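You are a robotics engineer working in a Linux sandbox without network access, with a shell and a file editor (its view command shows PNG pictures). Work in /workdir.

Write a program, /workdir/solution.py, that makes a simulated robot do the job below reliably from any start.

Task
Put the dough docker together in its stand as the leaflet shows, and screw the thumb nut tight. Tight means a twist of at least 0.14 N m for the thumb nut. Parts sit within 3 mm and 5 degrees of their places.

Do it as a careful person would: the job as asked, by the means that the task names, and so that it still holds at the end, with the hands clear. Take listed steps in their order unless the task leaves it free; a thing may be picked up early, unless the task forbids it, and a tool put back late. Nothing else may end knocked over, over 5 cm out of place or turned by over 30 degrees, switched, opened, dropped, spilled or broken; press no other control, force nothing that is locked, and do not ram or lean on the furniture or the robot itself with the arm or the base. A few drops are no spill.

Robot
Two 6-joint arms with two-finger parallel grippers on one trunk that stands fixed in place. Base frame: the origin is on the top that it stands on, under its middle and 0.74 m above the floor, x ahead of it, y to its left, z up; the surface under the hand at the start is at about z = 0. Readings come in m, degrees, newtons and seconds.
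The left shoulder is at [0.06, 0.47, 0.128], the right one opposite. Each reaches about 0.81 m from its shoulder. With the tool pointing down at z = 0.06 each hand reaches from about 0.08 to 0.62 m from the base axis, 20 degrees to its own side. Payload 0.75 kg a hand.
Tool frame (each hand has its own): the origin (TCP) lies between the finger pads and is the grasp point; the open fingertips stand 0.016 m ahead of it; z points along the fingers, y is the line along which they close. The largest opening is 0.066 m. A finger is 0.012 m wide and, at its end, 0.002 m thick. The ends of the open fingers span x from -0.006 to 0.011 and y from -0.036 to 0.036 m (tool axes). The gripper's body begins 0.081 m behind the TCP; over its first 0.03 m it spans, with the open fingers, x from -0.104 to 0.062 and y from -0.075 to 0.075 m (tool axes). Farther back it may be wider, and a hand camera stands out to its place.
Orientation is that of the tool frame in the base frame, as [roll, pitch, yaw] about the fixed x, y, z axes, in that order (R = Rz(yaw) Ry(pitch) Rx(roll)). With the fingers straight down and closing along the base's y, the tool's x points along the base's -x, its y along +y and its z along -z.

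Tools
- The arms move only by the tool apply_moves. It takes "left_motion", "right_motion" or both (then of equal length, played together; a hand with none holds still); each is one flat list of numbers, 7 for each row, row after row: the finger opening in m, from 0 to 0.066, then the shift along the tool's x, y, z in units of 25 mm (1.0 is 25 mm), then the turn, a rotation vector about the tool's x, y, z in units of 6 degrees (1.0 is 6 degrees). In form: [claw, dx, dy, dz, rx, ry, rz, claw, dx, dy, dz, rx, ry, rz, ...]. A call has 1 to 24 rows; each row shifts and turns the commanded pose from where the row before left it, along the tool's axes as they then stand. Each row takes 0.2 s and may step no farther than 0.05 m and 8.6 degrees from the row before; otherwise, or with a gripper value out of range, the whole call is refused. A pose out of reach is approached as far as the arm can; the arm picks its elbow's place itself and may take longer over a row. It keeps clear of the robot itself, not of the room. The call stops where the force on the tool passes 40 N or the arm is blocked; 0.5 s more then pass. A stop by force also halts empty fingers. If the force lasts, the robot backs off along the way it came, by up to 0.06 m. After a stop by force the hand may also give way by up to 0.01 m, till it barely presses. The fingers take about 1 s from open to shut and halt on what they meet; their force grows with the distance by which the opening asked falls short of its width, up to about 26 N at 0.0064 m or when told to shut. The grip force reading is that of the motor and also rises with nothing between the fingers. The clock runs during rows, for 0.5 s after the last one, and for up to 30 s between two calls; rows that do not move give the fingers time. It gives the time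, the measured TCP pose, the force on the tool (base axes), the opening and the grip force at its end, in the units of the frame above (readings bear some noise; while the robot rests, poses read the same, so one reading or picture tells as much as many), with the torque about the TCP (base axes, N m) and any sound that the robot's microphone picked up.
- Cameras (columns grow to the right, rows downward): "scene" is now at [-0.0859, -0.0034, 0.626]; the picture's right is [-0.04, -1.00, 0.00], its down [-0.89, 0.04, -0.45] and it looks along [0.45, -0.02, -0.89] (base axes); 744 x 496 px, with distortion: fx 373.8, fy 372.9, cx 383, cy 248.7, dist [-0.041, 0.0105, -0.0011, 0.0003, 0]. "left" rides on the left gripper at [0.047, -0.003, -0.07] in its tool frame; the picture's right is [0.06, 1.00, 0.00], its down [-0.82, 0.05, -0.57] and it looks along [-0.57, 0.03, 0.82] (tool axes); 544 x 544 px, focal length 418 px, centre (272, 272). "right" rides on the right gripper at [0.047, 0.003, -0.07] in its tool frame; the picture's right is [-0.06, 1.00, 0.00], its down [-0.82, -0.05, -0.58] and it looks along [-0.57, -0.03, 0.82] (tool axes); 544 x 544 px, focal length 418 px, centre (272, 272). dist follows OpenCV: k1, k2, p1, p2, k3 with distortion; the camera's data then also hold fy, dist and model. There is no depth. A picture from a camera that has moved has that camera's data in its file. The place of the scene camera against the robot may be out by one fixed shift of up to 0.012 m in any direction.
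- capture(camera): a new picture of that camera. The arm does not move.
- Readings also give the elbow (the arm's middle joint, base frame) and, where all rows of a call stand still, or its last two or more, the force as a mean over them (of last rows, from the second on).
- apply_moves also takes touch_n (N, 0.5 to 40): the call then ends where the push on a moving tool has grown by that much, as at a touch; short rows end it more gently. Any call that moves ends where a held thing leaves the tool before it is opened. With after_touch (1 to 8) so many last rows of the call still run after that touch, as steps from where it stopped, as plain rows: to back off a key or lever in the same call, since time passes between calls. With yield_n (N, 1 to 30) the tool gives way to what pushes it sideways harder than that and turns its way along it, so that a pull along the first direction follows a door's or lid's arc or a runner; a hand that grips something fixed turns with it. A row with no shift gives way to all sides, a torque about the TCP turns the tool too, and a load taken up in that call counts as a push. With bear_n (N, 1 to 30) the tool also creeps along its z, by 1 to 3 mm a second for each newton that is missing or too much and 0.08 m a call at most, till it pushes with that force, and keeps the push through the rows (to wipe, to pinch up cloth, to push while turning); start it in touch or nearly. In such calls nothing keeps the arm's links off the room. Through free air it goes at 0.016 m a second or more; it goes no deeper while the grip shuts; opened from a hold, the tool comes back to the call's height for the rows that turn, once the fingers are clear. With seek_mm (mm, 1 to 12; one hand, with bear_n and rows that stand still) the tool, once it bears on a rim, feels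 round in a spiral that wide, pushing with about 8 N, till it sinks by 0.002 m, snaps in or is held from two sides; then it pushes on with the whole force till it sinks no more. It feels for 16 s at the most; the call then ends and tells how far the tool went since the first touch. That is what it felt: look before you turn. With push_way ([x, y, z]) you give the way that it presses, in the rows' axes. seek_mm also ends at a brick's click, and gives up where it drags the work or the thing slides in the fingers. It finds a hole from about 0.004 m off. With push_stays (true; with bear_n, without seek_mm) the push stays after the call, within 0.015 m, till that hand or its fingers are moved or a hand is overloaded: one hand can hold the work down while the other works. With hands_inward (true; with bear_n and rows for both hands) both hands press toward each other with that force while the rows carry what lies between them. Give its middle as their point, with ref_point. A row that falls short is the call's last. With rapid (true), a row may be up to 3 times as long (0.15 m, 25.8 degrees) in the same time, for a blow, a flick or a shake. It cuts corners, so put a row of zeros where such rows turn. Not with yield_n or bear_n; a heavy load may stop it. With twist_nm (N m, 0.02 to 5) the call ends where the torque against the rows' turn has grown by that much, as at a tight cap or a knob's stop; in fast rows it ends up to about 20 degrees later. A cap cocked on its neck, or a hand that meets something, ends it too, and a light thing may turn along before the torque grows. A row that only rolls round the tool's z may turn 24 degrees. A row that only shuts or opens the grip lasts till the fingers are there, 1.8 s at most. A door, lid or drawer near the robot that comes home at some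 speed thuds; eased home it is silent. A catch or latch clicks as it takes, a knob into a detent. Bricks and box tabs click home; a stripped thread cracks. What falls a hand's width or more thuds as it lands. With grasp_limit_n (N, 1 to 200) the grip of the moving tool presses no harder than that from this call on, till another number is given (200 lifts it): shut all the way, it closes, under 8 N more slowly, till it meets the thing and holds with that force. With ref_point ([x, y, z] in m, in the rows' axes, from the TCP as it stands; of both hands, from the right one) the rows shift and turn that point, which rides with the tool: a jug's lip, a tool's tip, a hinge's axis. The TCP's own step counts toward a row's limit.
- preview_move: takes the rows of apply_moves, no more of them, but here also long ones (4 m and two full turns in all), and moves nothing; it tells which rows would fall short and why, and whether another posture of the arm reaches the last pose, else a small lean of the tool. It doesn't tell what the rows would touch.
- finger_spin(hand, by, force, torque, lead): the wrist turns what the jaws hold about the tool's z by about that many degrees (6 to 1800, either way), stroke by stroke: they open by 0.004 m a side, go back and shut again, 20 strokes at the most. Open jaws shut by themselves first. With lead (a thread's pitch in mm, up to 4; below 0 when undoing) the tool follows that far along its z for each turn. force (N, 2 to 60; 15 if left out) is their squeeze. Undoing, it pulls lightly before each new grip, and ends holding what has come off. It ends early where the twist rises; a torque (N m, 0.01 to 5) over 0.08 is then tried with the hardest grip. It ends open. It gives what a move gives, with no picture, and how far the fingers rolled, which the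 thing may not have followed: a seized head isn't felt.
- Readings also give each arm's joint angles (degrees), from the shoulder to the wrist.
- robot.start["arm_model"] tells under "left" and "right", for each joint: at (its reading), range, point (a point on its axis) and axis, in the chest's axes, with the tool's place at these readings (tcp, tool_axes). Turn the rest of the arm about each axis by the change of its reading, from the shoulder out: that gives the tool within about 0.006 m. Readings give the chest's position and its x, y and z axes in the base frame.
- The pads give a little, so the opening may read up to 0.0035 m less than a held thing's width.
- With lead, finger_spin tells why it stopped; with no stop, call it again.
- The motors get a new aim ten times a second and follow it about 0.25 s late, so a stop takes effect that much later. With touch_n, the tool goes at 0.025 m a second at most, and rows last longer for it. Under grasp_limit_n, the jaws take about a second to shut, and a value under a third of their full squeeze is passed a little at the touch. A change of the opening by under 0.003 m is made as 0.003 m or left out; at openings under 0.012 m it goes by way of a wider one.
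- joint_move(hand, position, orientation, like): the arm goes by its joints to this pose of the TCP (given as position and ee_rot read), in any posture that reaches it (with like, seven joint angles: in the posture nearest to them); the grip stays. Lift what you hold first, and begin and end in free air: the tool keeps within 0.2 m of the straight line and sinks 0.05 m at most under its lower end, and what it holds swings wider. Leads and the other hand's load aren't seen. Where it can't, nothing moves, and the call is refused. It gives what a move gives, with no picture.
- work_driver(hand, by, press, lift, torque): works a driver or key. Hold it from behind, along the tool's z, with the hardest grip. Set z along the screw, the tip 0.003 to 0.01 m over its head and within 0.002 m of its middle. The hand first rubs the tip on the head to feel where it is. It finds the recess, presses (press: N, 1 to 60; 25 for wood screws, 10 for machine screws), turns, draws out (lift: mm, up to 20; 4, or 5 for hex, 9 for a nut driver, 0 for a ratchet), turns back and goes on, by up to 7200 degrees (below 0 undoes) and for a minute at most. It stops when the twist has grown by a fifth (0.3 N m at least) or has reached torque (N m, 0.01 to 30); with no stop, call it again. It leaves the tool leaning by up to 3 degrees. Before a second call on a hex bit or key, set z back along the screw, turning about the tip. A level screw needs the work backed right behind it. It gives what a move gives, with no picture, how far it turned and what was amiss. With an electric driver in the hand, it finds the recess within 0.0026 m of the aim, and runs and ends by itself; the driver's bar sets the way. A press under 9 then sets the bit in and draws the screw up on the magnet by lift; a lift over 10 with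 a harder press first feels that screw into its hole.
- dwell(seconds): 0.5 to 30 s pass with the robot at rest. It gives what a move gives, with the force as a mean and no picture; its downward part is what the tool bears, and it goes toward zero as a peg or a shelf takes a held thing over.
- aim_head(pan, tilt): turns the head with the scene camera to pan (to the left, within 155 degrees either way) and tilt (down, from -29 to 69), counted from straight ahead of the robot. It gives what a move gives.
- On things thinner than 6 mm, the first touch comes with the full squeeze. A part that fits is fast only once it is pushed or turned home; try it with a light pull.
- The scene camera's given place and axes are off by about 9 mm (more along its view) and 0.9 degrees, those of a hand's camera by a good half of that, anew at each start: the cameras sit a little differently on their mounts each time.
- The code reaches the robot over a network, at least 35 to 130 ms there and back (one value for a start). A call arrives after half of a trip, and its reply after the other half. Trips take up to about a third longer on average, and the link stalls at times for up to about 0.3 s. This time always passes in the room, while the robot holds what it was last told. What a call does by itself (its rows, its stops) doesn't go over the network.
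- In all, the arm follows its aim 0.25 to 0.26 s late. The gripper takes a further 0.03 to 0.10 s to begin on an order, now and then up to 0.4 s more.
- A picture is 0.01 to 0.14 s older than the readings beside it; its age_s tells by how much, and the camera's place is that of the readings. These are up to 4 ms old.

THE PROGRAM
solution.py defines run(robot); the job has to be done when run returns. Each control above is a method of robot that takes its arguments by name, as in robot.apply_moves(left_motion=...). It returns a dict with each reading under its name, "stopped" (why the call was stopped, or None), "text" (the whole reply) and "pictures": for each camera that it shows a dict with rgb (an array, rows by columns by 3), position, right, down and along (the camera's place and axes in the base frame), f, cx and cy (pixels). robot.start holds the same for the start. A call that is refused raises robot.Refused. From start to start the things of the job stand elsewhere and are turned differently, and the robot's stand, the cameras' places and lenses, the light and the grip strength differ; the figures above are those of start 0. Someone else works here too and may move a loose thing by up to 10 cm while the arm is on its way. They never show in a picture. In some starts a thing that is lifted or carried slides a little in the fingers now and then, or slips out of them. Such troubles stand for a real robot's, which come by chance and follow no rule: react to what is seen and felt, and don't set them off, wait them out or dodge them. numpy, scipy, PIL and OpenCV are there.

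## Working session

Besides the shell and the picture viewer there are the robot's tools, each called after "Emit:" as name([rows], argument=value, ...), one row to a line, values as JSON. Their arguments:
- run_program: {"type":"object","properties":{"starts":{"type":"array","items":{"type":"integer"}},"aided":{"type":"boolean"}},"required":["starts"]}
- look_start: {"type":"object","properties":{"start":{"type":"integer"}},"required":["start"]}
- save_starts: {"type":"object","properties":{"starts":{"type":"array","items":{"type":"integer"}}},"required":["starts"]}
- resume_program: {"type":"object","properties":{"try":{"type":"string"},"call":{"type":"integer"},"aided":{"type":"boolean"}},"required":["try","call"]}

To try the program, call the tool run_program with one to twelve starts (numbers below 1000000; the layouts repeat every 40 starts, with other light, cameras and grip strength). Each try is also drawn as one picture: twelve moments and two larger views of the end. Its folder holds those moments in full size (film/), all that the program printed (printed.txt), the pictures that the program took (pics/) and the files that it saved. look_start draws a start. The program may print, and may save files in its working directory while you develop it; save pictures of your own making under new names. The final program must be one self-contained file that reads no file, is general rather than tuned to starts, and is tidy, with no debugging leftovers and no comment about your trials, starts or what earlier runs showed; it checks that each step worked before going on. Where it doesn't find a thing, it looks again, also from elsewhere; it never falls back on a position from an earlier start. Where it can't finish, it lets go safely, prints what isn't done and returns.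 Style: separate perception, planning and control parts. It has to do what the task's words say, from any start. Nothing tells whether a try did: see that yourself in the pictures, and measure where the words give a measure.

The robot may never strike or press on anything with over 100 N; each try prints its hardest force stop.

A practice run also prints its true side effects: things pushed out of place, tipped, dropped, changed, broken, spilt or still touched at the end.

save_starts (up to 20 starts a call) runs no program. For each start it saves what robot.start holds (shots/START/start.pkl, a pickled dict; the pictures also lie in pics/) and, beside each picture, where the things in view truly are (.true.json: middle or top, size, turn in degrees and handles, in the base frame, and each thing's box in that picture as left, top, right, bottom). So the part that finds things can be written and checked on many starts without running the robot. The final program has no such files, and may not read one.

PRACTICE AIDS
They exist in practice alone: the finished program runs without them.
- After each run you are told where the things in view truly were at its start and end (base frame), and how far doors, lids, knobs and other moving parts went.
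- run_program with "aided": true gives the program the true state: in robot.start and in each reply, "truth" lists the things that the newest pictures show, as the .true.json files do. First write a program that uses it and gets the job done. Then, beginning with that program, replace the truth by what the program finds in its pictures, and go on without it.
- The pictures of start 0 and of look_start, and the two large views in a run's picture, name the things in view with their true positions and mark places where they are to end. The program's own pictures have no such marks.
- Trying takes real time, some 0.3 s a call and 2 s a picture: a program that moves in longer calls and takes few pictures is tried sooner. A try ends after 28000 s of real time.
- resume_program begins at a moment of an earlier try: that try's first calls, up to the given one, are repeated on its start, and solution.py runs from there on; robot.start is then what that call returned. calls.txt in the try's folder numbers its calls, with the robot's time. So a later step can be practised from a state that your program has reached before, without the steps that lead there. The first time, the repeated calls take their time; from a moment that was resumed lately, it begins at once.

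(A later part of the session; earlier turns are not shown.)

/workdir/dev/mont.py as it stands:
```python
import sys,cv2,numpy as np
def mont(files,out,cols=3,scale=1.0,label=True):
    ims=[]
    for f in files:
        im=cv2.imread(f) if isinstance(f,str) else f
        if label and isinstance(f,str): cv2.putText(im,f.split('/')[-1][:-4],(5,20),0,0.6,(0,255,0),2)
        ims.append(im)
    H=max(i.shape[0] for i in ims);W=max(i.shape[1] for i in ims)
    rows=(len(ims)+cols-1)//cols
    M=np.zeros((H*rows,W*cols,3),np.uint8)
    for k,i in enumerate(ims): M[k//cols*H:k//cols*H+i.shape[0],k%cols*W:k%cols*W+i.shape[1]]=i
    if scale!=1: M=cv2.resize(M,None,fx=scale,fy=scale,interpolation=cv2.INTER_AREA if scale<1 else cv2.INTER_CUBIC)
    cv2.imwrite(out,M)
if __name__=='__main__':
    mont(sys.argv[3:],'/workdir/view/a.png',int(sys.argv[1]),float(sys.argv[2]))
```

View /workdir/view/a.png

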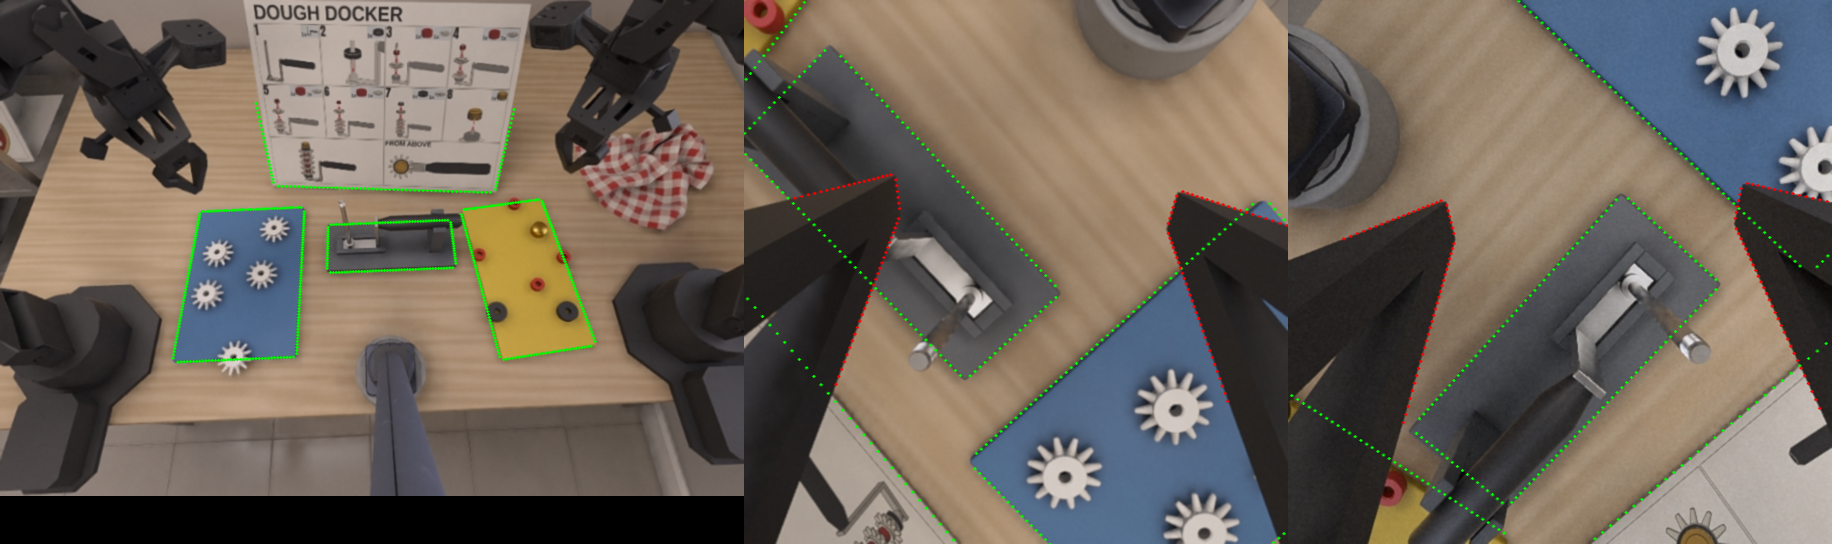

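```bash
cd /workdir && ls -la dev dev/src runs && cat dev/lib.py && cat dev/src/10_geometry.py dev/src/20_kinematics.py dev/src/30_things.py
```

```text
dev:
total 88
drwxr-xr-x 3 agent agent  4096 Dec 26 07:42 .
drwxr-xr-x 8 agent agent  4096 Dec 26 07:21 ..
-rw-r--r-- 1 agent agent 20528 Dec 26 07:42 _all.py
-rw-r--r-- 1 agent agent  2339 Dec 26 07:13 base.py
-rw-r--r-- 1 agent agent  4121 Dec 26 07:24 fing.pkl
-rw-r--r-- 1 agent agent  4048 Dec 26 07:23 fing.py
-rw-r--r-- 1 agent agent  4436 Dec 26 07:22 gt.py
-rw-r--r-- 1 agent agent  1453 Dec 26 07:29 kin.py
-rw-r--r-- 1 agent agent   210 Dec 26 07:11 layouts.py
-rw-r--r-- 1 agent agent   778 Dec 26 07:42 lib.py
-rw-r--r-- 1 agent agent   770 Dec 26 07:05 mont.py
-rw-r--r-- 1 agent agent   539 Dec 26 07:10 scan.py
drwxr-xr-x 2 agent agent  4096 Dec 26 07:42 src
-rw-r--r-- 1 agent agent  1148 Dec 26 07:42 t_cal.py
-rw-r--r-- 1 agent agent   953 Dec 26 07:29 u.py

dev/src:
total 44
drwxr-xr-x 2 agent agent 4096 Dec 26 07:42 .
drwxr-xr-x 3 agent agent 4096 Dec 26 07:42 ..
-rw-r--r-- 1 agent agent 2758 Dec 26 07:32 10_geometry.py
-rw-r--r-- 1 agent agent 4467 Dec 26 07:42 20_kinematics.py
-rw-r--r-- 1 agent agent  403 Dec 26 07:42 30_things.py
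-rw-r--r-- 1 agent agent 4612 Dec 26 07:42 40_views.py
-rw-r--r-- 1 agent agent 8288 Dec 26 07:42 45_survey.py

runs:
total 60
drwxr-xr-x 15 agent agent 4096 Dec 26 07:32 .
drwxr-xr-x  8 agent agent 4096 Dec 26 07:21 ..
drwxr-xr-x  4 agent agent 4096 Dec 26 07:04 003_start0
drwxr-xr-x  4 agent agent 4096 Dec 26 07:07 004_start0
drwxr-xr-x  4 agent agent 4096 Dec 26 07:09 005_start0
drwxr-xr-x  4 agent agent 4096 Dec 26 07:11 006_start0
drwxr-xr-x  4 agent agent 4096 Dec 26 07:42 007_start0
drwxr-xr-x  4 agent agent 4096 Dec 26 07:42 007_start9
drwxr-xr-x  4 agent agent 4096 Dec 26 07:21 008_start9
drwxr-xr-x  4 agent agent 4096 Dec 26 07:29 009_start3
drwxr-xr-x  4 agent agent 4096 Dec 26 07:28 009_start9
drwxr-xr-x  4 agent agent 4096 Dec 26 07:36 010_start1
drwxr-xr-x  4 agent agent 4096 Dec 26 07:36 010_start2
drwxr-xr-x  4 agent agent 4096 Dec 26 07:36 010_start3
drwxr-xr-x  4 agent agent 4096 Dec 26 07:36 010_start4
import glob,pickle,json,sys,time
sys.path.insert(0,'/workdir/dev')
_src=''.join(open(f).read() for f in sorted(glob.glob('/workdir/dev/src/*.py')))
open('/workdir/dev/_all.py','w').write(_src)
from _all import *
import _all
from mont import mont
np.set_printoptions(precision=4,suppress=True,linewidth=170)
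def bgr(v,g=1.0): return (255*(np.clip(v.image[:,:,::-1],0,255)/255)**g).astype(np.uint8).copy()
def dots(im,px,c=(0,255,0),k=1):
    for p in np.asarray(px).reshape(-1,2):
        if abs(p).max()<5000: cv2.circle(im,(int(((p[0]+0.5)*k-0.5)*16),int(((p[1]+0.5)*k-0.5)*16)),14,c,-1,cv2.LINE_AA,4)
def truth(s): return json.load(open(f'/workdir/shots/{s%40}/pics/000_scene.true.json'))['things']
def start(s): return pickle.load(open(f'/workdir/shots/{s}/start.pkl','rb'))
import itertools
import math

import cv2
import numpy as np
from scipy.spatial.transform import Rotation

MM = 0.001
DEG = math.pi / 180
EX, EY, EZ = np.eye(3)


# =============================================================================
# Geometry
# =============================================================================

def unit(v):
    v = np.asarray(v, float)
    return v / (np.linalg.norm(v, axis=-1, keepdims=True) + 1e-12)


def rot(v):
    """Rotation matrix of a rotation vector."""
    return cv2.Rodrigues(np.asarray(v, float))[0]


def rotvec(R):
    return Rotation.from_matrix(R).as_rotvec()


def angle_between(a, b):
    return math.acos(np.clip(unit(a) @ unit(b), -1, 1))


def heading(angle):
    return np.array([math.cos(angle), math.sin(angle), 0.0])


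def wrap(angle, period=2 * math.pi):
    return (angle + period / 2) % period - period / 2


def turn_onto(a, b):
    """The smallest rotation that takes direction a to direction b."""
    return rot(unit(np.cross(a, b)) * angle_between(a, b))


class Pose:
    """A rigid frame. `a @ b` chains frames, `a @ points` maps points out of a."""

    def __init__(self, p=(0, 0, 0), R=None):
        self.p = np.array(p, float)
        self.R = np.eye(3) if R is None else R

    def __matmul__(self, other):
        if isinstance(other, Pose):
            return Pose(self.p + self.R @ other.p, self.R @ other.R)
        return np.asarray(other, float) @ self.R.T + self.p

    @property
    def inv(self):
        return Pose(-self.R.T @ self.p, self.R.T)

    @property
    def axis(self):
        return self.R[:, 2]

    def shifted(self, d):
        return Pose(self.p + d, self.R)

    def nudged(self, x):
        """Turned by x[:3] about its own origin and shifted by x[3:], in the outer axes."""
        return Pose(self.p + x[3:], rot(x[:3]) @ self.R)


def flat_pose(x, y, yaw, z=0.0):
    return Pose((x, y, z), rot(EZ * yaw))


def tool_attitude(camera_heading, lean):
    """Fingers down and closing level, with the camera's side towards a heading.

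    A positive lean swings the fingers towards the camera's side, which brings
    the camera over the fingertips.
    """
    return rot(EZ * camera_heading) @ np.diag([1.0, -1.0, -1.0]) @ rot(EY * lean)


def least_squares_step(residuals, x, prior_sigma, prior_mean=0.0, scale=1.0):
    """One robust Gauss-Newton step on pixel residuals, with Gaussian priors."""
    r = residuals(x)
    J = np.array([(residuals(x + d) - r) / 1e-6 for d in np.eye(len(x)) * 1e-6]).T
    weight = 1 / (1 + (r / scale) ** 2) / scale ** 2
    prior = 1 / np.asarray(prior_sigma, float) ** 2
    H = J.T @ (J * weight[:, None]) + np.diag(prior)
    return x - np.linalg.solve(H, J.T @ (weight * r) + prior * (x - prior_mean))


# =============================================================================
# The robot's build
# =============================================================================

HANDS = ("left", "right")
SHOULDER = np.array([0.06, 0.47, 0.128])            # the left one; the right is its mirror image
UPPER_ARM = np.array([0.06, 0.0, 0.3])
FOREARM = 0.3
WRIST_TO_TCP = 0.2
MIRROR = np.diag([1.0, -1.0, 1.0])
# The first joint meets the robot's body at 76.4 degrees, long before its own stop.
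JOINT_LOW = np.array([-20, -95, 25, -170, 15, -170]) * DEG
JOINT_HIGH = np.array([75.6, 68, 174, 170, 124, 170]) * DEG
MAX_GAP = 0.066
CAMERA_MOUNT = {
    "left": Pose((0.0473, -0.0028, -0.07), rot(np.array([-28.10, -26.45, 83.63]) * DEG)),
    "right": Pose((0.0473, 0.0028, -0.07), rot(np.array([-26.89, -28.53, 90.22]) * DEG)),
}
# A finger's outline as its hand camera sees it; y counts outwards from half the opening.
FINGER_OUTLINE = np.array([[13.98, 12.28, -8.0], [9.02, 0.41, 17.7], [-0.86, -0.08, 16.53],
                           [-16.07, 4.18, -25.0]]) * MM


def chain(hand, q):
    """Joint axes, points on them, and the tool's pose."""
    swivel = rot(EZ * -q[0])
    upper = swivel @ rot(EY * q[1])
    fore = upper @ rot(EY * q[2])
    rolled = fore @ rot(EZ * -q[3])
    tool = rolled @ rot(EY * q[4]) @ rot(EZ * -q[5])
    elbow = SHOULDER + upper @ UPPER_ARM
    wrist = elbow + FOREARM * fore[:, 2]
    axes = np.array([-EZ, swivel[:, 1], swivel[:, 1], -fore[:, 2], rolled[:, 1], -tool[:, 2]])
    points = np.array([SHOULDER, SHOULDER, elbow, wrist, wrist, wrist])
    tcp = wrist + WRIST_TO_TCP * tool[:, 2]
    if hand == "right":
        return -axes @ MIRROR, points @ MIRROR, Pose(MIRROR @ tcp, MIRROR @ tool @ MIRROR)
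    return axes, points, Pose(tcp, tool)


def forward(hand, q):
    return chain(hand, q)[2]


def inverse(hand, pose):
    """The elbow-up joint angles of a tool pose, or None beyond the arm's length."""
    p, R = (pose.p, pose.R) if hand == "left" else (MIRROR @ pose.p, MIRROR @ pose.R @ MIRROR)
    wrist = p - WRIST_TO_TCP * R[:, 2] - SHOULDER
    upper, offset = np.linalg.norm(UPPER_ARM), math.atan2(UPPER_ARM[0], UPPER_ARM[2])
    cosine = (wrist @ wrist - upper ** 2 - FOREARM ** 2) / (2 * upper * FOREARM)
    if abs(cosine) > 1:
        return None
    bend = math.acos(cosine)
    swivel = math.atan2(-wrist[1], wrist[0])
    lift = (math.atan2(math.hypot(wrist[0], wrist[1]), wrist[2]) - offset
            - math.atan2(FOREARM * math.sin(bend), upper + FOREARM * cosine))
    W = (rot(EZ * -swivel) @ rot(EY * (lift + bend + offset))).T @ R
    return np.array([swivel, lift, bend + offset, -math.atan2(W[1, 2], W[0, 2]),
                     math.acos(np.clip(W[2, 2], -1, 1)), -math.atan2(W[2, 1], -W[2, 0])])


def gravity_torques(hand, q):
    """The moments of the arm's own weight about its joints, in N m."""
    axes, points, tool = chain(hand, q)
    shoulder, elbow, wrist = points[1:4]
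    masses = ((0.8, 0.3 * shoulder + 0.7 * elbow, 2), (0.75, 0.4 * elbow + 0.6 * wrist, 3),
              (0.7, tool @ (-0.012, 0, -0.11), 6))
    torques = np.zeros(6)
    for mass, centre, joints in masses:
        lever = centre - points[:joints]
        torques[:joints] += 9.81 * mass * (axes[:joints, 1] * lever[:, 0] - axes[:joints, 0] * lever[:, 1])
    return torques


class ArmModel:
    """Where a hand and its camera truly are at given motor angles.

    The errors are: six joint offsets, the camera's turn and shift on its mount,
    and how far four joints give per N m of the arm's weight.
    """

    SIGMA = np.r_[np.array([1.5, 1, 1, 3, 3, 3]) * DEG, [0.4 * DEG] * 3, [5 * MM] * 3,
                  np.array([0.3, 0.3, 1.0, 1.0]) * DEG]

    def __init__(self, hand, errors=None):
        self.hand = hand
        self.errors = np.zeros(len(self.SIGMA)) if errors is None else errors
        self.mount = CAMERA_MOUNT[hand].nudged(self.errors[6:12])

    def bend(self, q):
        return self.errors[:6] + np.r_[0, self.errors[12:16], 0] * gravity_torques(self.hand, q)

    def tool(self, q):
        return forward(self.hand, q + self.bend(q))

    def motors(self, pose):
        """The motor angles that put the tool at a pose, or None if they are out of range."""
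        true = inverse(self.hand, pose)
        if true is None:
            return None
        q = true - self.bend(true - self.errors[:6])
        return q if np.all((q > JOINT_LOW) & (q < JOINT_HIGH)) else None


# =============================================================================
# The things of the job
# =============================================================================

BOARD_HEIGHT = 0.008
SLABS = {"blue": (0.27, 0.19, BOARD_HEIGHT), "yellow": (0.27, 0.15, BOARD_HEIGHT), "stand": (0.09, 0.22, 0.008)}
LEAFLET_WIDTH, LEAFLET_RUN, LEAFLET_HEIGHT, LEAFLET_DEPTH = 0.42, 0.1, 0.265, 0.2
```

```bash
cd /workdir && cat dev/src/40_views.py dev/src/45_survey.py; cat dev/t_cal.py; cat dev/base.py
```

```text
# =============================================================================
# Perception: pictures and edges
# =============================================================================

class View:
    """One picture as an ideal pinhole camera would have taken it."""

    def __init__(self, camera, picture, gap=MAX_GAP):
        self.camera, self.gap = camera, gap
        self.f, self.centre = picture["f"], np.array([picture["cx"], picture["cy"]])
        rgb = np.ascontiguousarray(picture["rgb"])
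        if "dist" in picture:
            lens = np.array([[self.f, 0, picture["cx"]], [0, picture.get("fy", self.f), picture["cy"]], [0, 0, 1]])
            ideal = lens.copy()
            ideal[1, 1] = self.f
            rgb = cv2.undistort(rgb, lens, np.asarray(picture["dist"], float), None, ideal)
        self.image = cv2.GaussianBlur(rgb.astype(np.float32), (0, 0), 0.7)
        u, _, vt = np.linalg.svd(np.array([picture["right"], picture["down"], picture["along"]], float).T)
        self.given = self.pose = Pose(picture["position"], u @ vt)
        self.mount = CAMERA_MOUNT.get(camera)
        self.q = inverse(camera, self.given @ self.mount.inv) if self.mount else None

    @property
    def tool(self):
        return self.pose @ self.mount.inv

    def pixels(self, in_camera):
        return self.centre + self.f * in_camera[..., :2] / np.maximum(in_camera[..., 2:], 1e-3)

    def project(self, points):
        return self.pixels(self.pose.inv @ points)

    def on_level(self, px, z):
        """Where the rays through pixels meet a level plane."""
        px = np.asarray(px, float)
        rays = np.concatenate([(px - self.centre) / self.f, np.ones(px.shape[:-1] + (1,))], -1) @ self.pose.R.T
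        return self.pose.p + rays * (z - self.pose.p[2]) / np.minimum(rays[..., 2:], -1e-3)

    def in_frame(self, px, margin=3):
        return np.all((px > margin) & (px < np.array(self.image.shape[1::-1]) - 1 - margin), axis=-1)

    def sees(self, px, margin=3):
        """Which pixels lie in the frame and clear of the hand's own fingers."""
        clear = self.in_frame(px, margin)
        for side in (-1, 1) if self.mount else ():
            corners = self.pixels(self.mount.inv @ finger_corners(side, self.gap))
            behind = True
            for a, b in zip(corners, corners[1:]):
                along = unit(b - a)
                behind = behind & (side * ((px - a) @ (along[1], -along[0])) > -margin)
            clear = clear & ~behind
        return clear


def finger_corners(side, gap):
    return (FINGER_OUTLINE + (0, gap / 2, 0)) * (1, side, 1)


def sample(image, px):
    """Bilinear samples of an image at an array of pixel positions."""
    flat = px.reshape(-1, 2).astype(np.float32)
    rows = np.resize(flat, (len(flat) // 1024 + 1, 1024, 2)) if len(flat) else np.zeros((1, 1, 2), np.float32)
    values = cv2.remap(image, rows, None, cv2.INTER_LINEAR, borderMode=cv2.BORDER_REPLICATE)
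    return values.reshape((-1,) + image.shape[2:])[:len(flat)].reshape(px.shape[:-1] + image.shape[2:])


def edge_normals(view, placed, points, tangents):
    """Pixels of outline points and the picture's normals to the right of their tangents."""
    px = view.pixels(placed @ points)
    along = unit(view.pixels(placed @ (points + tangents * 1e-5)) - px)
    return px, np.stack([-along[..., 1], along[..., 0]], -1)


def find_edges(image, px, normals, reach):
    """The steepest step near each pixel along its normal, and how steep it is.

    In a one-channel image only falling steps count, in a colour image any.
    """
    steps = np.arange(-reach - 1, reach + 1.01, 0.5)
    profile = sample(image, px[:, None] + normals[:, None] * steps[:, None])
    fall = profile[:, :-2] - profile[:, 2:]
    fall = np.linalg.norm(fall, axis=2) if fall.ndim == 3 else fall
    steps = steps[1:-1]
    best = 1 + np.argmax((fall * (1 - 0.5 * (steps / (reach + 1)) ** 2))[:, 1:-1], axis=1)
    before, peak, after = (fall[np.arange(len(px)), best + k] for k in (-1, 0, 1))
    shift = np.clip(0.5 * (before - after) / np.minimum(before - 2 * peak + after, -1e-6), -1, 1)
    return px + normals * (steps[best] + 0.5 * shift)[:, None], peak


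def polyline(corners, spacing):
    """Points and tangents along straight edges, keeping off their ends."""
    points, tangents = [], []
    for a, b in corners:
        count = max(4, int(np.linalg.norm(b - a) / spacing))
        points.append(a + (np.arange(1, count + 1) / (count + 1))[:, None] * (b - a))
        tangents.append(np.tile(unit(b - a), (count, 1)))
    return np.vstack(points), np.vstack(tangents)


# =============================================================================
# Perception: the fixtures, and the robot's own errors measured against them
# =============================================================================

# Weights on red, green and blue under which each fixture is brighter than the table.
TINTS = {"blue": (-1, 0, 1), "yellow": (0.3, 0.7, -1), "stand": (-1, 0, 0.7), "leaflet": (-1, 0, 1.2),
         "fingers": (-0.4, -0.4, -0.4)}
BODIES = ("blue", "yellow", "stand", "leaflet")


def tinted(view, name):
    return view.image @ np.array(TINTS[name], np.float32)


def body_outline(name, eye):
    """A fixture's outline in its own frame, running anticlockwise as the eye sees it."""
    if name == "leaflet":
        half, top = LEAFLET_WIDTH / 2, 0.6 * np.array([LEAFLET_RUN, 0, LEAFLET_HEIGHT])
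        corners = np.array([top + half * EY, half * EY, -half * EY, top - half * EY])
        return polyline(zip(corners, corners[1:]), 0.008)
    length, width, height = SLABS[name]
    corners = np.array([[1, 1, 0], [-1, 1, 0], [-1, -1, 0], [1, -1, 0], [1, 1, 0]]) * (length / 2, width / 2, 0)
    edges = []
    for a, b in zip(corners, corners[1:]):
        lift = EZ * (0 if np.cross(b - a, EZ) @ (eye - a) > 0 else height)
        edges.append((a + lift, b + lift))
    return polyline(edges, 0.005)


def fingers_outline(gap):
    left, right = finger_corners(-1, gap)[::-1], finger_corners(1, gap)
    return polyline(list(zip(left, left[1:])) + list(zip(right, right[1:])), 0.0015)


def outline_contrast(view, image, frames, outline, offset, cap):
    """For each trial frame (in the camera's axes), how clearly the image falls across an outline."""
    scores = []
    for frame in frames:
        px, normals = edge_normals(view, frame, *outline)
        step = sample(image, px - offset * normals) - sample(image, px + offset * normals)
        scores.append(np.mean(np.clip(step, -cap / 3, cap) * view.in_frame(px)))
    return np.array(scores)


def search_body(view, name, xs, ys, yaws):
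    """The best place for a fixture on a grid, and its score from 0 to 1."""
    places = np.array(list(itertools.product(xs, ys, yaws)))
    outline = body_outline(name, flat_pose(*places.mean(0)).inv @ view.pose.p)
    image = cv2.GaussianBlur(tinted(view, name), (0, 0), 1.5)
    scores = outline_contrast(view, image, [view.pose.inv @ flat_pose(*p) for p in places], outline, 4, 25)
    return places[scores.argmax()], scores.max() / 25


def find_fixtures(view):
    """Rough places (x, y, yaw) of the boards, the stand and the leaflet; None if one is missing."""
    red, green, blue = np.moveaxis(view.image + 4, 2, 0)
    masks = {"blue": blue > 1.25 * red, "yellow": (green > 1.45 * blue) & (red < 1.35 * green)}
    places = {}
    span = np.arange(-1, 1.01, 0.25)
    for name, mask in masks.items():
        rows, columns = np.nonzero(cv2.erode(mask.astype(np.uint8), np.ones((5, 5))))
        spots = view.on_level(np.c_[columns, rows], BOARD_HEIGHT)
        spots = spots[(np.abs(spots[:, 0] - 0.15) < 0.3) & (np.abs(spots[:, 1]) < 0.45)]
        if len(spots) < 500:
            return None
        x, y = np.median(spots[:, :2], axis=0)
        places[name], _ = search_body(view, name, x + 0.024 * span, y + 0.024 * span, np.arange(-21, 22, 3) * DEG)
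    x, y = (places["blue"][:2] + places["yellow"][:2]) / 2
    places["stand"], stand_score = search_body(view, "stand", x + np.arange(-0.06, 0.12, 0.006),
                                               y + np.arange(-0.05, 0.05, 0.008), np.arange(-15, 16, 3) * DEG)
    places["leaflet"], _ = search_body(view, "leaflet", places["stand"][0] + np.arange(0.07, 0.2, 0.008),
                                       y + np.arange(-0.17, 0.17, 0.01), np.arange(-12, 13, 2) * DEG)
    return places if stand_score > 0.3 else None


def find_mount(views):
    """The camera's shift on its mount, from where the open fingers show in its pictures."""
    view = views[0]
    image = np.min([tinted(v, "fingers") for v in views], axis=0)
    steps = np.arange(-14, 14.1, 2) * MM
    shifts = np.array(list(itertools.product(steps, steps, steps[::2])))
    frames = [CAMERA_MOUNT[view.camera].shifted(shift).inv for shift in shifts]
    return shifts[outline_contrast(view, image, frames, fingers_outline(view.gap), 6, 40).argmax()]


class Survey:
    """The true poses of all cameras and the places of the fixtures, fitted together."""

    SCENE_SIGMA = np.r_[[0.9 * DEG] * 3, [9 * MM] * 3]

    def __init__(self, places):
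        self.arms = {hand: ArmModel(hand) for hand in HANDS}
        self.scene_error = np.zeros(6)
        self.places = places

    def frame(self, name):
        return flat_pose(*self.places[name])

    def locate(self, view):
        """Give a view its true camera pose."""
        if view.camera == "scene":
            view.pose = view.given.nudged(self.scene_error)
        else:
            arm = self.arms[view.camera]
            view.mount, view.pose = arm.mount, arm.tool(view.q) @ arm.mount
        return view

    def _pack(self):
        return np.concatenate([self.arms[h].errors for h in HANDS] + [self.scene_error]
                              + [self.places[b] for b in BODIES])

    def _unpack(self, x):
        size = len(ArmModel.SIGMA)
        self.arms = {hand: ArmModel(hand, x[k * size:(k + 1) * size]) for k, hand in enumerate(HANDS)}
        self.scene_error = x[2 * size:2 * size + 6]
        self.places = dict(zip(BODIES, x[2 * size + 6:].reshape(-1, 3)))

    def _in_camera(self, view, name):
        return view.mount.inv if name == "fingers" else view.pose.inv @ self.frame(name)

    def _match(self, view, name, reach):
        """Outline points of a body, the edges found for them and their normals."""
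        frame = self._in_camera(view, name)
        points, tangents = fingers_outline(view.gap) if name == "fingers" else body_outline(name, frame.inv.p)
        px, normals = edge_normals(view, frame, points, tangents)
        keep = view.in_frame(px) if name == "fingers" else view.sees(px, 5) & ((frame @ points)[:, 2] > 0.03)
        if keep.sum() < 8:
            return None
        found, strength = find_edges(tinted(view, name), px[keep], normals[keep], reach)
        strong = strength > max(4, 0.4 * np.percentile(strength, 70))
        return view, name, points[keep][strong], found[strong], normals[keep][strong]

    def fit(self, views, reaches):
        """Fit everything to the edges in the views; gives each hand's share of edges that agree."""
        sigma = np.r_[ArmModel.SIGMA, ArmModel.SIGMA, self.SCENE_SIGMA, np.tile([0.05, 0.05, 0.2], len(BODIES))]
        x = self._pack()
        mean = np.where(np.arange(len(x)) < len(x) - 3 * len(BODIES), 0, x)

        def residuals(trial):
            self._unpack(trial)
            for view in views:
                self.locate(view)
            return np.concatenate([np.sum((v.pixels(self._in_camera(v, name) @ points) - found) * normals, 1)
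                                   for v, name, points, found, normals in matches])

        for reach in reaches:
            matches = []
            for view in map(self.locate, views):
                names = BODIES if view.camera == "scene" else BODIES[:3] + ("fingers",)
                limits = {name: min(reach, 10) if name == "fingers" or view.camera == "scene" else reach for name in names}
                matches += filter(None, (self._match(view, name, limits[name]) for name in names))
            for _ in range(2):
                x = least_squares_step(residuals, x, sigma / 2, mean, scale=max(0.6, reach / 5))
            errors = residuals(x)
        cameras = np.concatenate([[view.camera] * len(points) for view, _, points, _, _ in matches])
        self.last = [(m[0], m[1], e) for m, e in zip(matches, np.split(errors, np.cumsum([len(m[2]) for m in matches])))]  # DEV
        return {hand: np.mean(np.abs(errors[cameras == hand]) < 1.5) for hand in HANDS if hand in cameras}

    def calibrate(self, views):
        for hand in HANDS:
            errors = np.zeros(len(ArmModel.SIGMA))
            errors[9:12] = find_mount([v for v in views if v.camera == hand])
            self.arms[hand] = ArmModel(hand, errors)
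        return self.fit(views, (50, 40, 25, 15, 8, 5, 3, 3))


from lib import *
for run in ('007_start0','007_start9'):
    L=pickle.load(open(f'/workdir/runs/{run}/log.pkl','rb'))[6:]
    V=[View(c,p) for c,p,r in L]
    t=time.time();pl=find_fixtures(V[0]);print(pl,time.time()-t)
    S=Survey(pl);S.fit(V[:1],(6,3));print(S.places)
    t=time.time();print(S.calibrate(V),time.time()-t)
    for h in HANDS: e=S.arms[h].errors;print(h,(e[:9]/DEG).round(2),(e[9:12]/MM).round(1),(e[12:]/DEG).round(2))
    print(S.places,S.scene_error)
    for n in ('blue','yellow','stand','fingers','leaflet'): print(n,' '.join('%.1f'%np.median(np.abs(e)) for v,nn,e in S.last if nn==n and len(e)),'mean %.2f'%np.median(np.concatenate([e for v,nn,e in S.last if nn==n])))
    pickle.dump((S._pack(),),open(f'/workdir/runs/{run}/cal.pkl','wb'))
    ims=[]
    for v in [V[0],V[17],V[37]]:
        im=bgr(v)
        for n in BODIES: dots(im,v.project(S.frame(n)@body_outline(n,S.frame(n).inv@v.pose.p)[0]))
        if v.mount: dots(im,v.pixels(v.mount.inv@fingers_outline(v.gap)[0]),(0,0,255))
        ims.append(im)
    cv2.imwrite('/workdir/view/a.png',np.hstack([cv2.copyMakeBorder(i,0,544-i.shape[0],0,0,0) for i in ims]))
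import numpy as np, pickle, time
from scipy.spatial.transform import Rotation as Rot
np.set_printoptions(precision=4, suppress=True, linewidth=160)

def pose(r, h):
    return np.array(r[h+'_position'], float), Rot.from_euler('xyz', r[h+'_ee_rot'], degrees=True).as_matrix()

def down(yaw=0., pitch=0., roll=0.):
    """tool down; yaw=0: camera on the robot side, tool x = -base x"""
    return Rot.from_euler('z', yaw, degrees=True).as_matrix() @ np.diag([-1., 1., -1.]) @ Rot.from_euler('yx', [pitch, roll], degrees=True).as_matrix()

def rows_to(p0, R0, p1, R1, claw, step=0.03, astep=7.):
    rv = Rot.from_matrix(R0.T @ R1).as_rotvec()
    n = int(max(1, np.ceil(np.linalg.norm(p1-p0)/step), np.ceil(np.degrees(np.linalg.norm(rv))/astep)))
    rows = []; R = R0
    for i in range(n):
        d = R.T @ (p1-p0)/n
        rows.append([claw, *(d/0.025), *(np.degrees(rv)/n/6)])
        R = R @ Rot.from_rotvec(rv/n).as_matrix()
    return rows

class Rb:
    def __init__(s, robot):
        s.robot = robot; s.r = robot.start
        s.cmd = {h: pose(s.r, h) for h in ('left', 'right')}
        s.claw = {h: 0.066 for h in ('left', 'right')}
        s.log = []; s.verbose = True
    def go(s, h, p=None, R=None, claw=None, step=0.03, astep=7., hold=0, **kw):
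        p0, R0 = s.cmd[h]
        p = p0 if p is None else np.array(p, float); R = R0 if R is None else R
        if claw is not None: s.claw[h] = claw
        rows = rows_to(p0, R0, p, R, s.claw[h], step, astep) + [[s.claw[h], 0,0,0,0,0,0]]*hold
        for i in range(0, len(rows), 24):
            t = time.time()
            s.r = s.robot.apply_moves(**{h+'_motion': [float(x) for r in rows[i:i+24] for x in r]}, **kw)
        s.cmd[h] = (p, R)
        q, Q = pose(s.r, h)
        if s.verbose or 'out of reach' in s.r['text'] or s.r['stopped']: print(h, 't=%.1f' % s.r['time_s'], 'cmd', p, 'err mm', (q-p)*1000, 'deg', np.degrees(Rot.from_matrix(Q@R.T).as_rotvec()), 'F', s.r[h+'_contact_force'], 'gap', s.r[h+'_finger_gap'], s.r['stopped'], 'SHORT' if 'out of reach' in s.r['text'] else '')
        return s.r
    def cap(s, c):
        r = s.robot.capture(camera=c)
        s.log.append((c, r['pictures'][c], {k: v for k, v in s.r.items() if k not in ('pictures', 'text')}))
        return r
    def save(s, name='log.pkl'):
        pickle.dump(s.log, open(name, 'wb'))
```

View /workdir/start0/pics/000_scene.png

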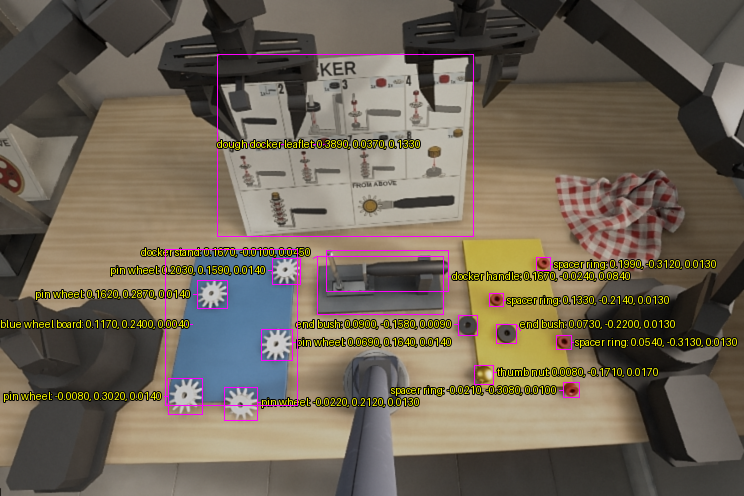

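```bash
cd /workdir && ls runs/008_start9/pics | head -50; cat dev/mont.py; python3 dev/mont.py 4 0.75 $(ls runs/008_start9/pics/*.png | sed -n 4,15p); cat shots/0/pics/000_scene.true.json | head -c 2500
```

```text
000_left.json
000_left.png
000_right.json
000_right.png
000_scene.json
000_scene.png
006_left.json
006_left.png
009_left.json
009_left.png
013_left.json
013_left.png
017_left.json
017_left.png
020_left.json
020_left.png
024_left.json
024_left.png
026_left.json
026_left.png
029_left.json
029_left.png
031_left.json
031_left.png
033_left.json
033_left.png
037_right.json
037_right.png
041_right.json
041_right.png
044_right.json
044_right.png
048_right.json
048_right.png
052_right.json
052_right.png
056_right.json
056_right.png
import sys,cv2,numpy as np
def mont(files,out,cols=3,scale=1.0,label=True):
    ims=[]
    for f in files:
        im=cv2.imread(f) if isinstance(f,str) else f
        if label and isinstance(f,str): cv2.putText(im,f.split('/')[-1][:-4],(5,20),0,0.6,(0,255,0),2)
        ims.append(im)
    H=max(i.shape[0] for i in ims);W=max(i.shape[1] for i in ims)
    rows=(len(ims)+cols-1)//cols
    M=np.zeros((H*rows,W*cols,3),np.uint8)
    for k,i in enumerate(ims): M[k//cols*H:k//cols*H+i.shape[0],k%cols*W:k%cols*W+i.shape[1]]=i
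    if scale!=1: M=cv2.resize(M,None,fx=scale,fy=scale,interpolation=cv2.INTER_AREA if scale<1 else cv2.INTER_CUBIC)
    cv2.imwrite(out,M)
if __name__=='__main__':
    mont(sys.argv[3:],'/workdir/view/a.png',int(sys.argv[1]),float(sys.argv[2]))
{"time_s": 0.0, "things": [{"name": "end bush", "centre": [0.09, -0.158, 0.009], "size": [0.032, 0.03, 0.009], "yaw": 36.0, "tilt": 20, "foot_top_z": [-0.002, 0.021], "box": [458, 315, 477, 335]}, {"name": "pin wheel", "centre": [-0.022, 0.212, 0.013], "size": [0.052, 0.052, 0.012], "yaw": 72.0, "tilt": 27, "foot_top_z": [-0.008, 0.033], "box": [224, 387, 257, 420]}, {"name": "spacer ring", "centre": [0.133, -0.214, 0.013], "size": [0.021, 0.02, 0.01], "yaw": -12.0, "tilt": 0, "foot_top_z": [0.008, 0.018], "box": [489, 293, 503, 306]}, {"name": "pin wheel", "centre": [-0.008, 0.302, 0.014], "size": [0.052, 0.052, 0.012], "yaw": 21.0, "tilt": 0, "foot_top_z": [0.008, 0.02], "box": [168, 378, 202, 414]}, {"name": "spacer ring", "centre": [0.054, -0.313, 0.013], "size": [0.021, 0.02, 0.01], "yaw": -81.0, "tilt": 0, "foot_top_z": [0.008, 0.018], "box": [556, 335, 571, 349]}, {"name": "pin wheel", "centre": [0.069, 0.164, 0.014], "size": [0.052, 0.052, 0.012], "yaw": 89.0, "tilt": 0, "foot_top_z": [0.008, 0.02], "box": [261, 329, 292, 360]}, {"name": "spacer ring", "centre": [0.199, -0.312, 0.013], "size": [0.021, 0.02, 0.01], "yaw": 81.0, "tilt": 0, "foot_top_z": [0.008, 0.018], "box": [536, 257, 550, 270]}, {"name": "pin wheel", "centre": [0.162, 0.287, 0.014], "size": [0.052, 0.052, 0.012], "yaw": -90.0, "tilt": 0, "foot_top_z": [0.008, 0.02], "box": [197, 280, 227, 308]}, {"name": "spacer ring", "centre": [-0.021, -0.308, 0.01], "size": [0.021, 0.02, 0.01], "yaw": -62.0, "tilt": 45, "foot_top_z": [-0.003, 0.024], "box": [563, 382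, 579, 397]}, {"name": "pin wheel", "centre": [0.203, 0.159, 0.014], "size": [0.052, 0.052, 0.012], "yaw": -170.0, "tilt": 0, "foot_top_z": [0.008, 0.02], "box": [272, 258, 300, 284]}, {"name": "end bush", "centre": [0.073, -0.22, 0.013], "size": [0.032, 0.03, 0.009], "yaw": 73.0, "tilt": 0, "foot_top_z": [0.008, 0.017], "box": [496, 324, 516, 343]}, {"name": "thumb nut", "centre": [0.008, -0.171, 0.017], "size": [0.026, 0.026, 0.017], "yaw": -114.0, "tilt": 0, "foot_top_z": [0.008, 0.025], "box": [474, 365, 493, 384]}, {"name": "dough docker leaflet", "centre": [0.389, 0.037, 0.133], "size": [0.42, 0.193, 0.265], "yaw": -87.0, "tilt": 0, "foot_top_z": [0.0, 0.265], "box": [217, 54, 473, 236]}, {"name": "docker handle", "centre": [0.167, -0.024, 0.084], "size": [0.193, 0.024, 0.143], "yaw": -90.0, "tilt": 0, "foot_top_z": [0.012, 0.155], "box": [326, 250, 448, 291]}, {"name": "docker stand", "centre": [0.167, -0.01, 0.045], "size": 
```

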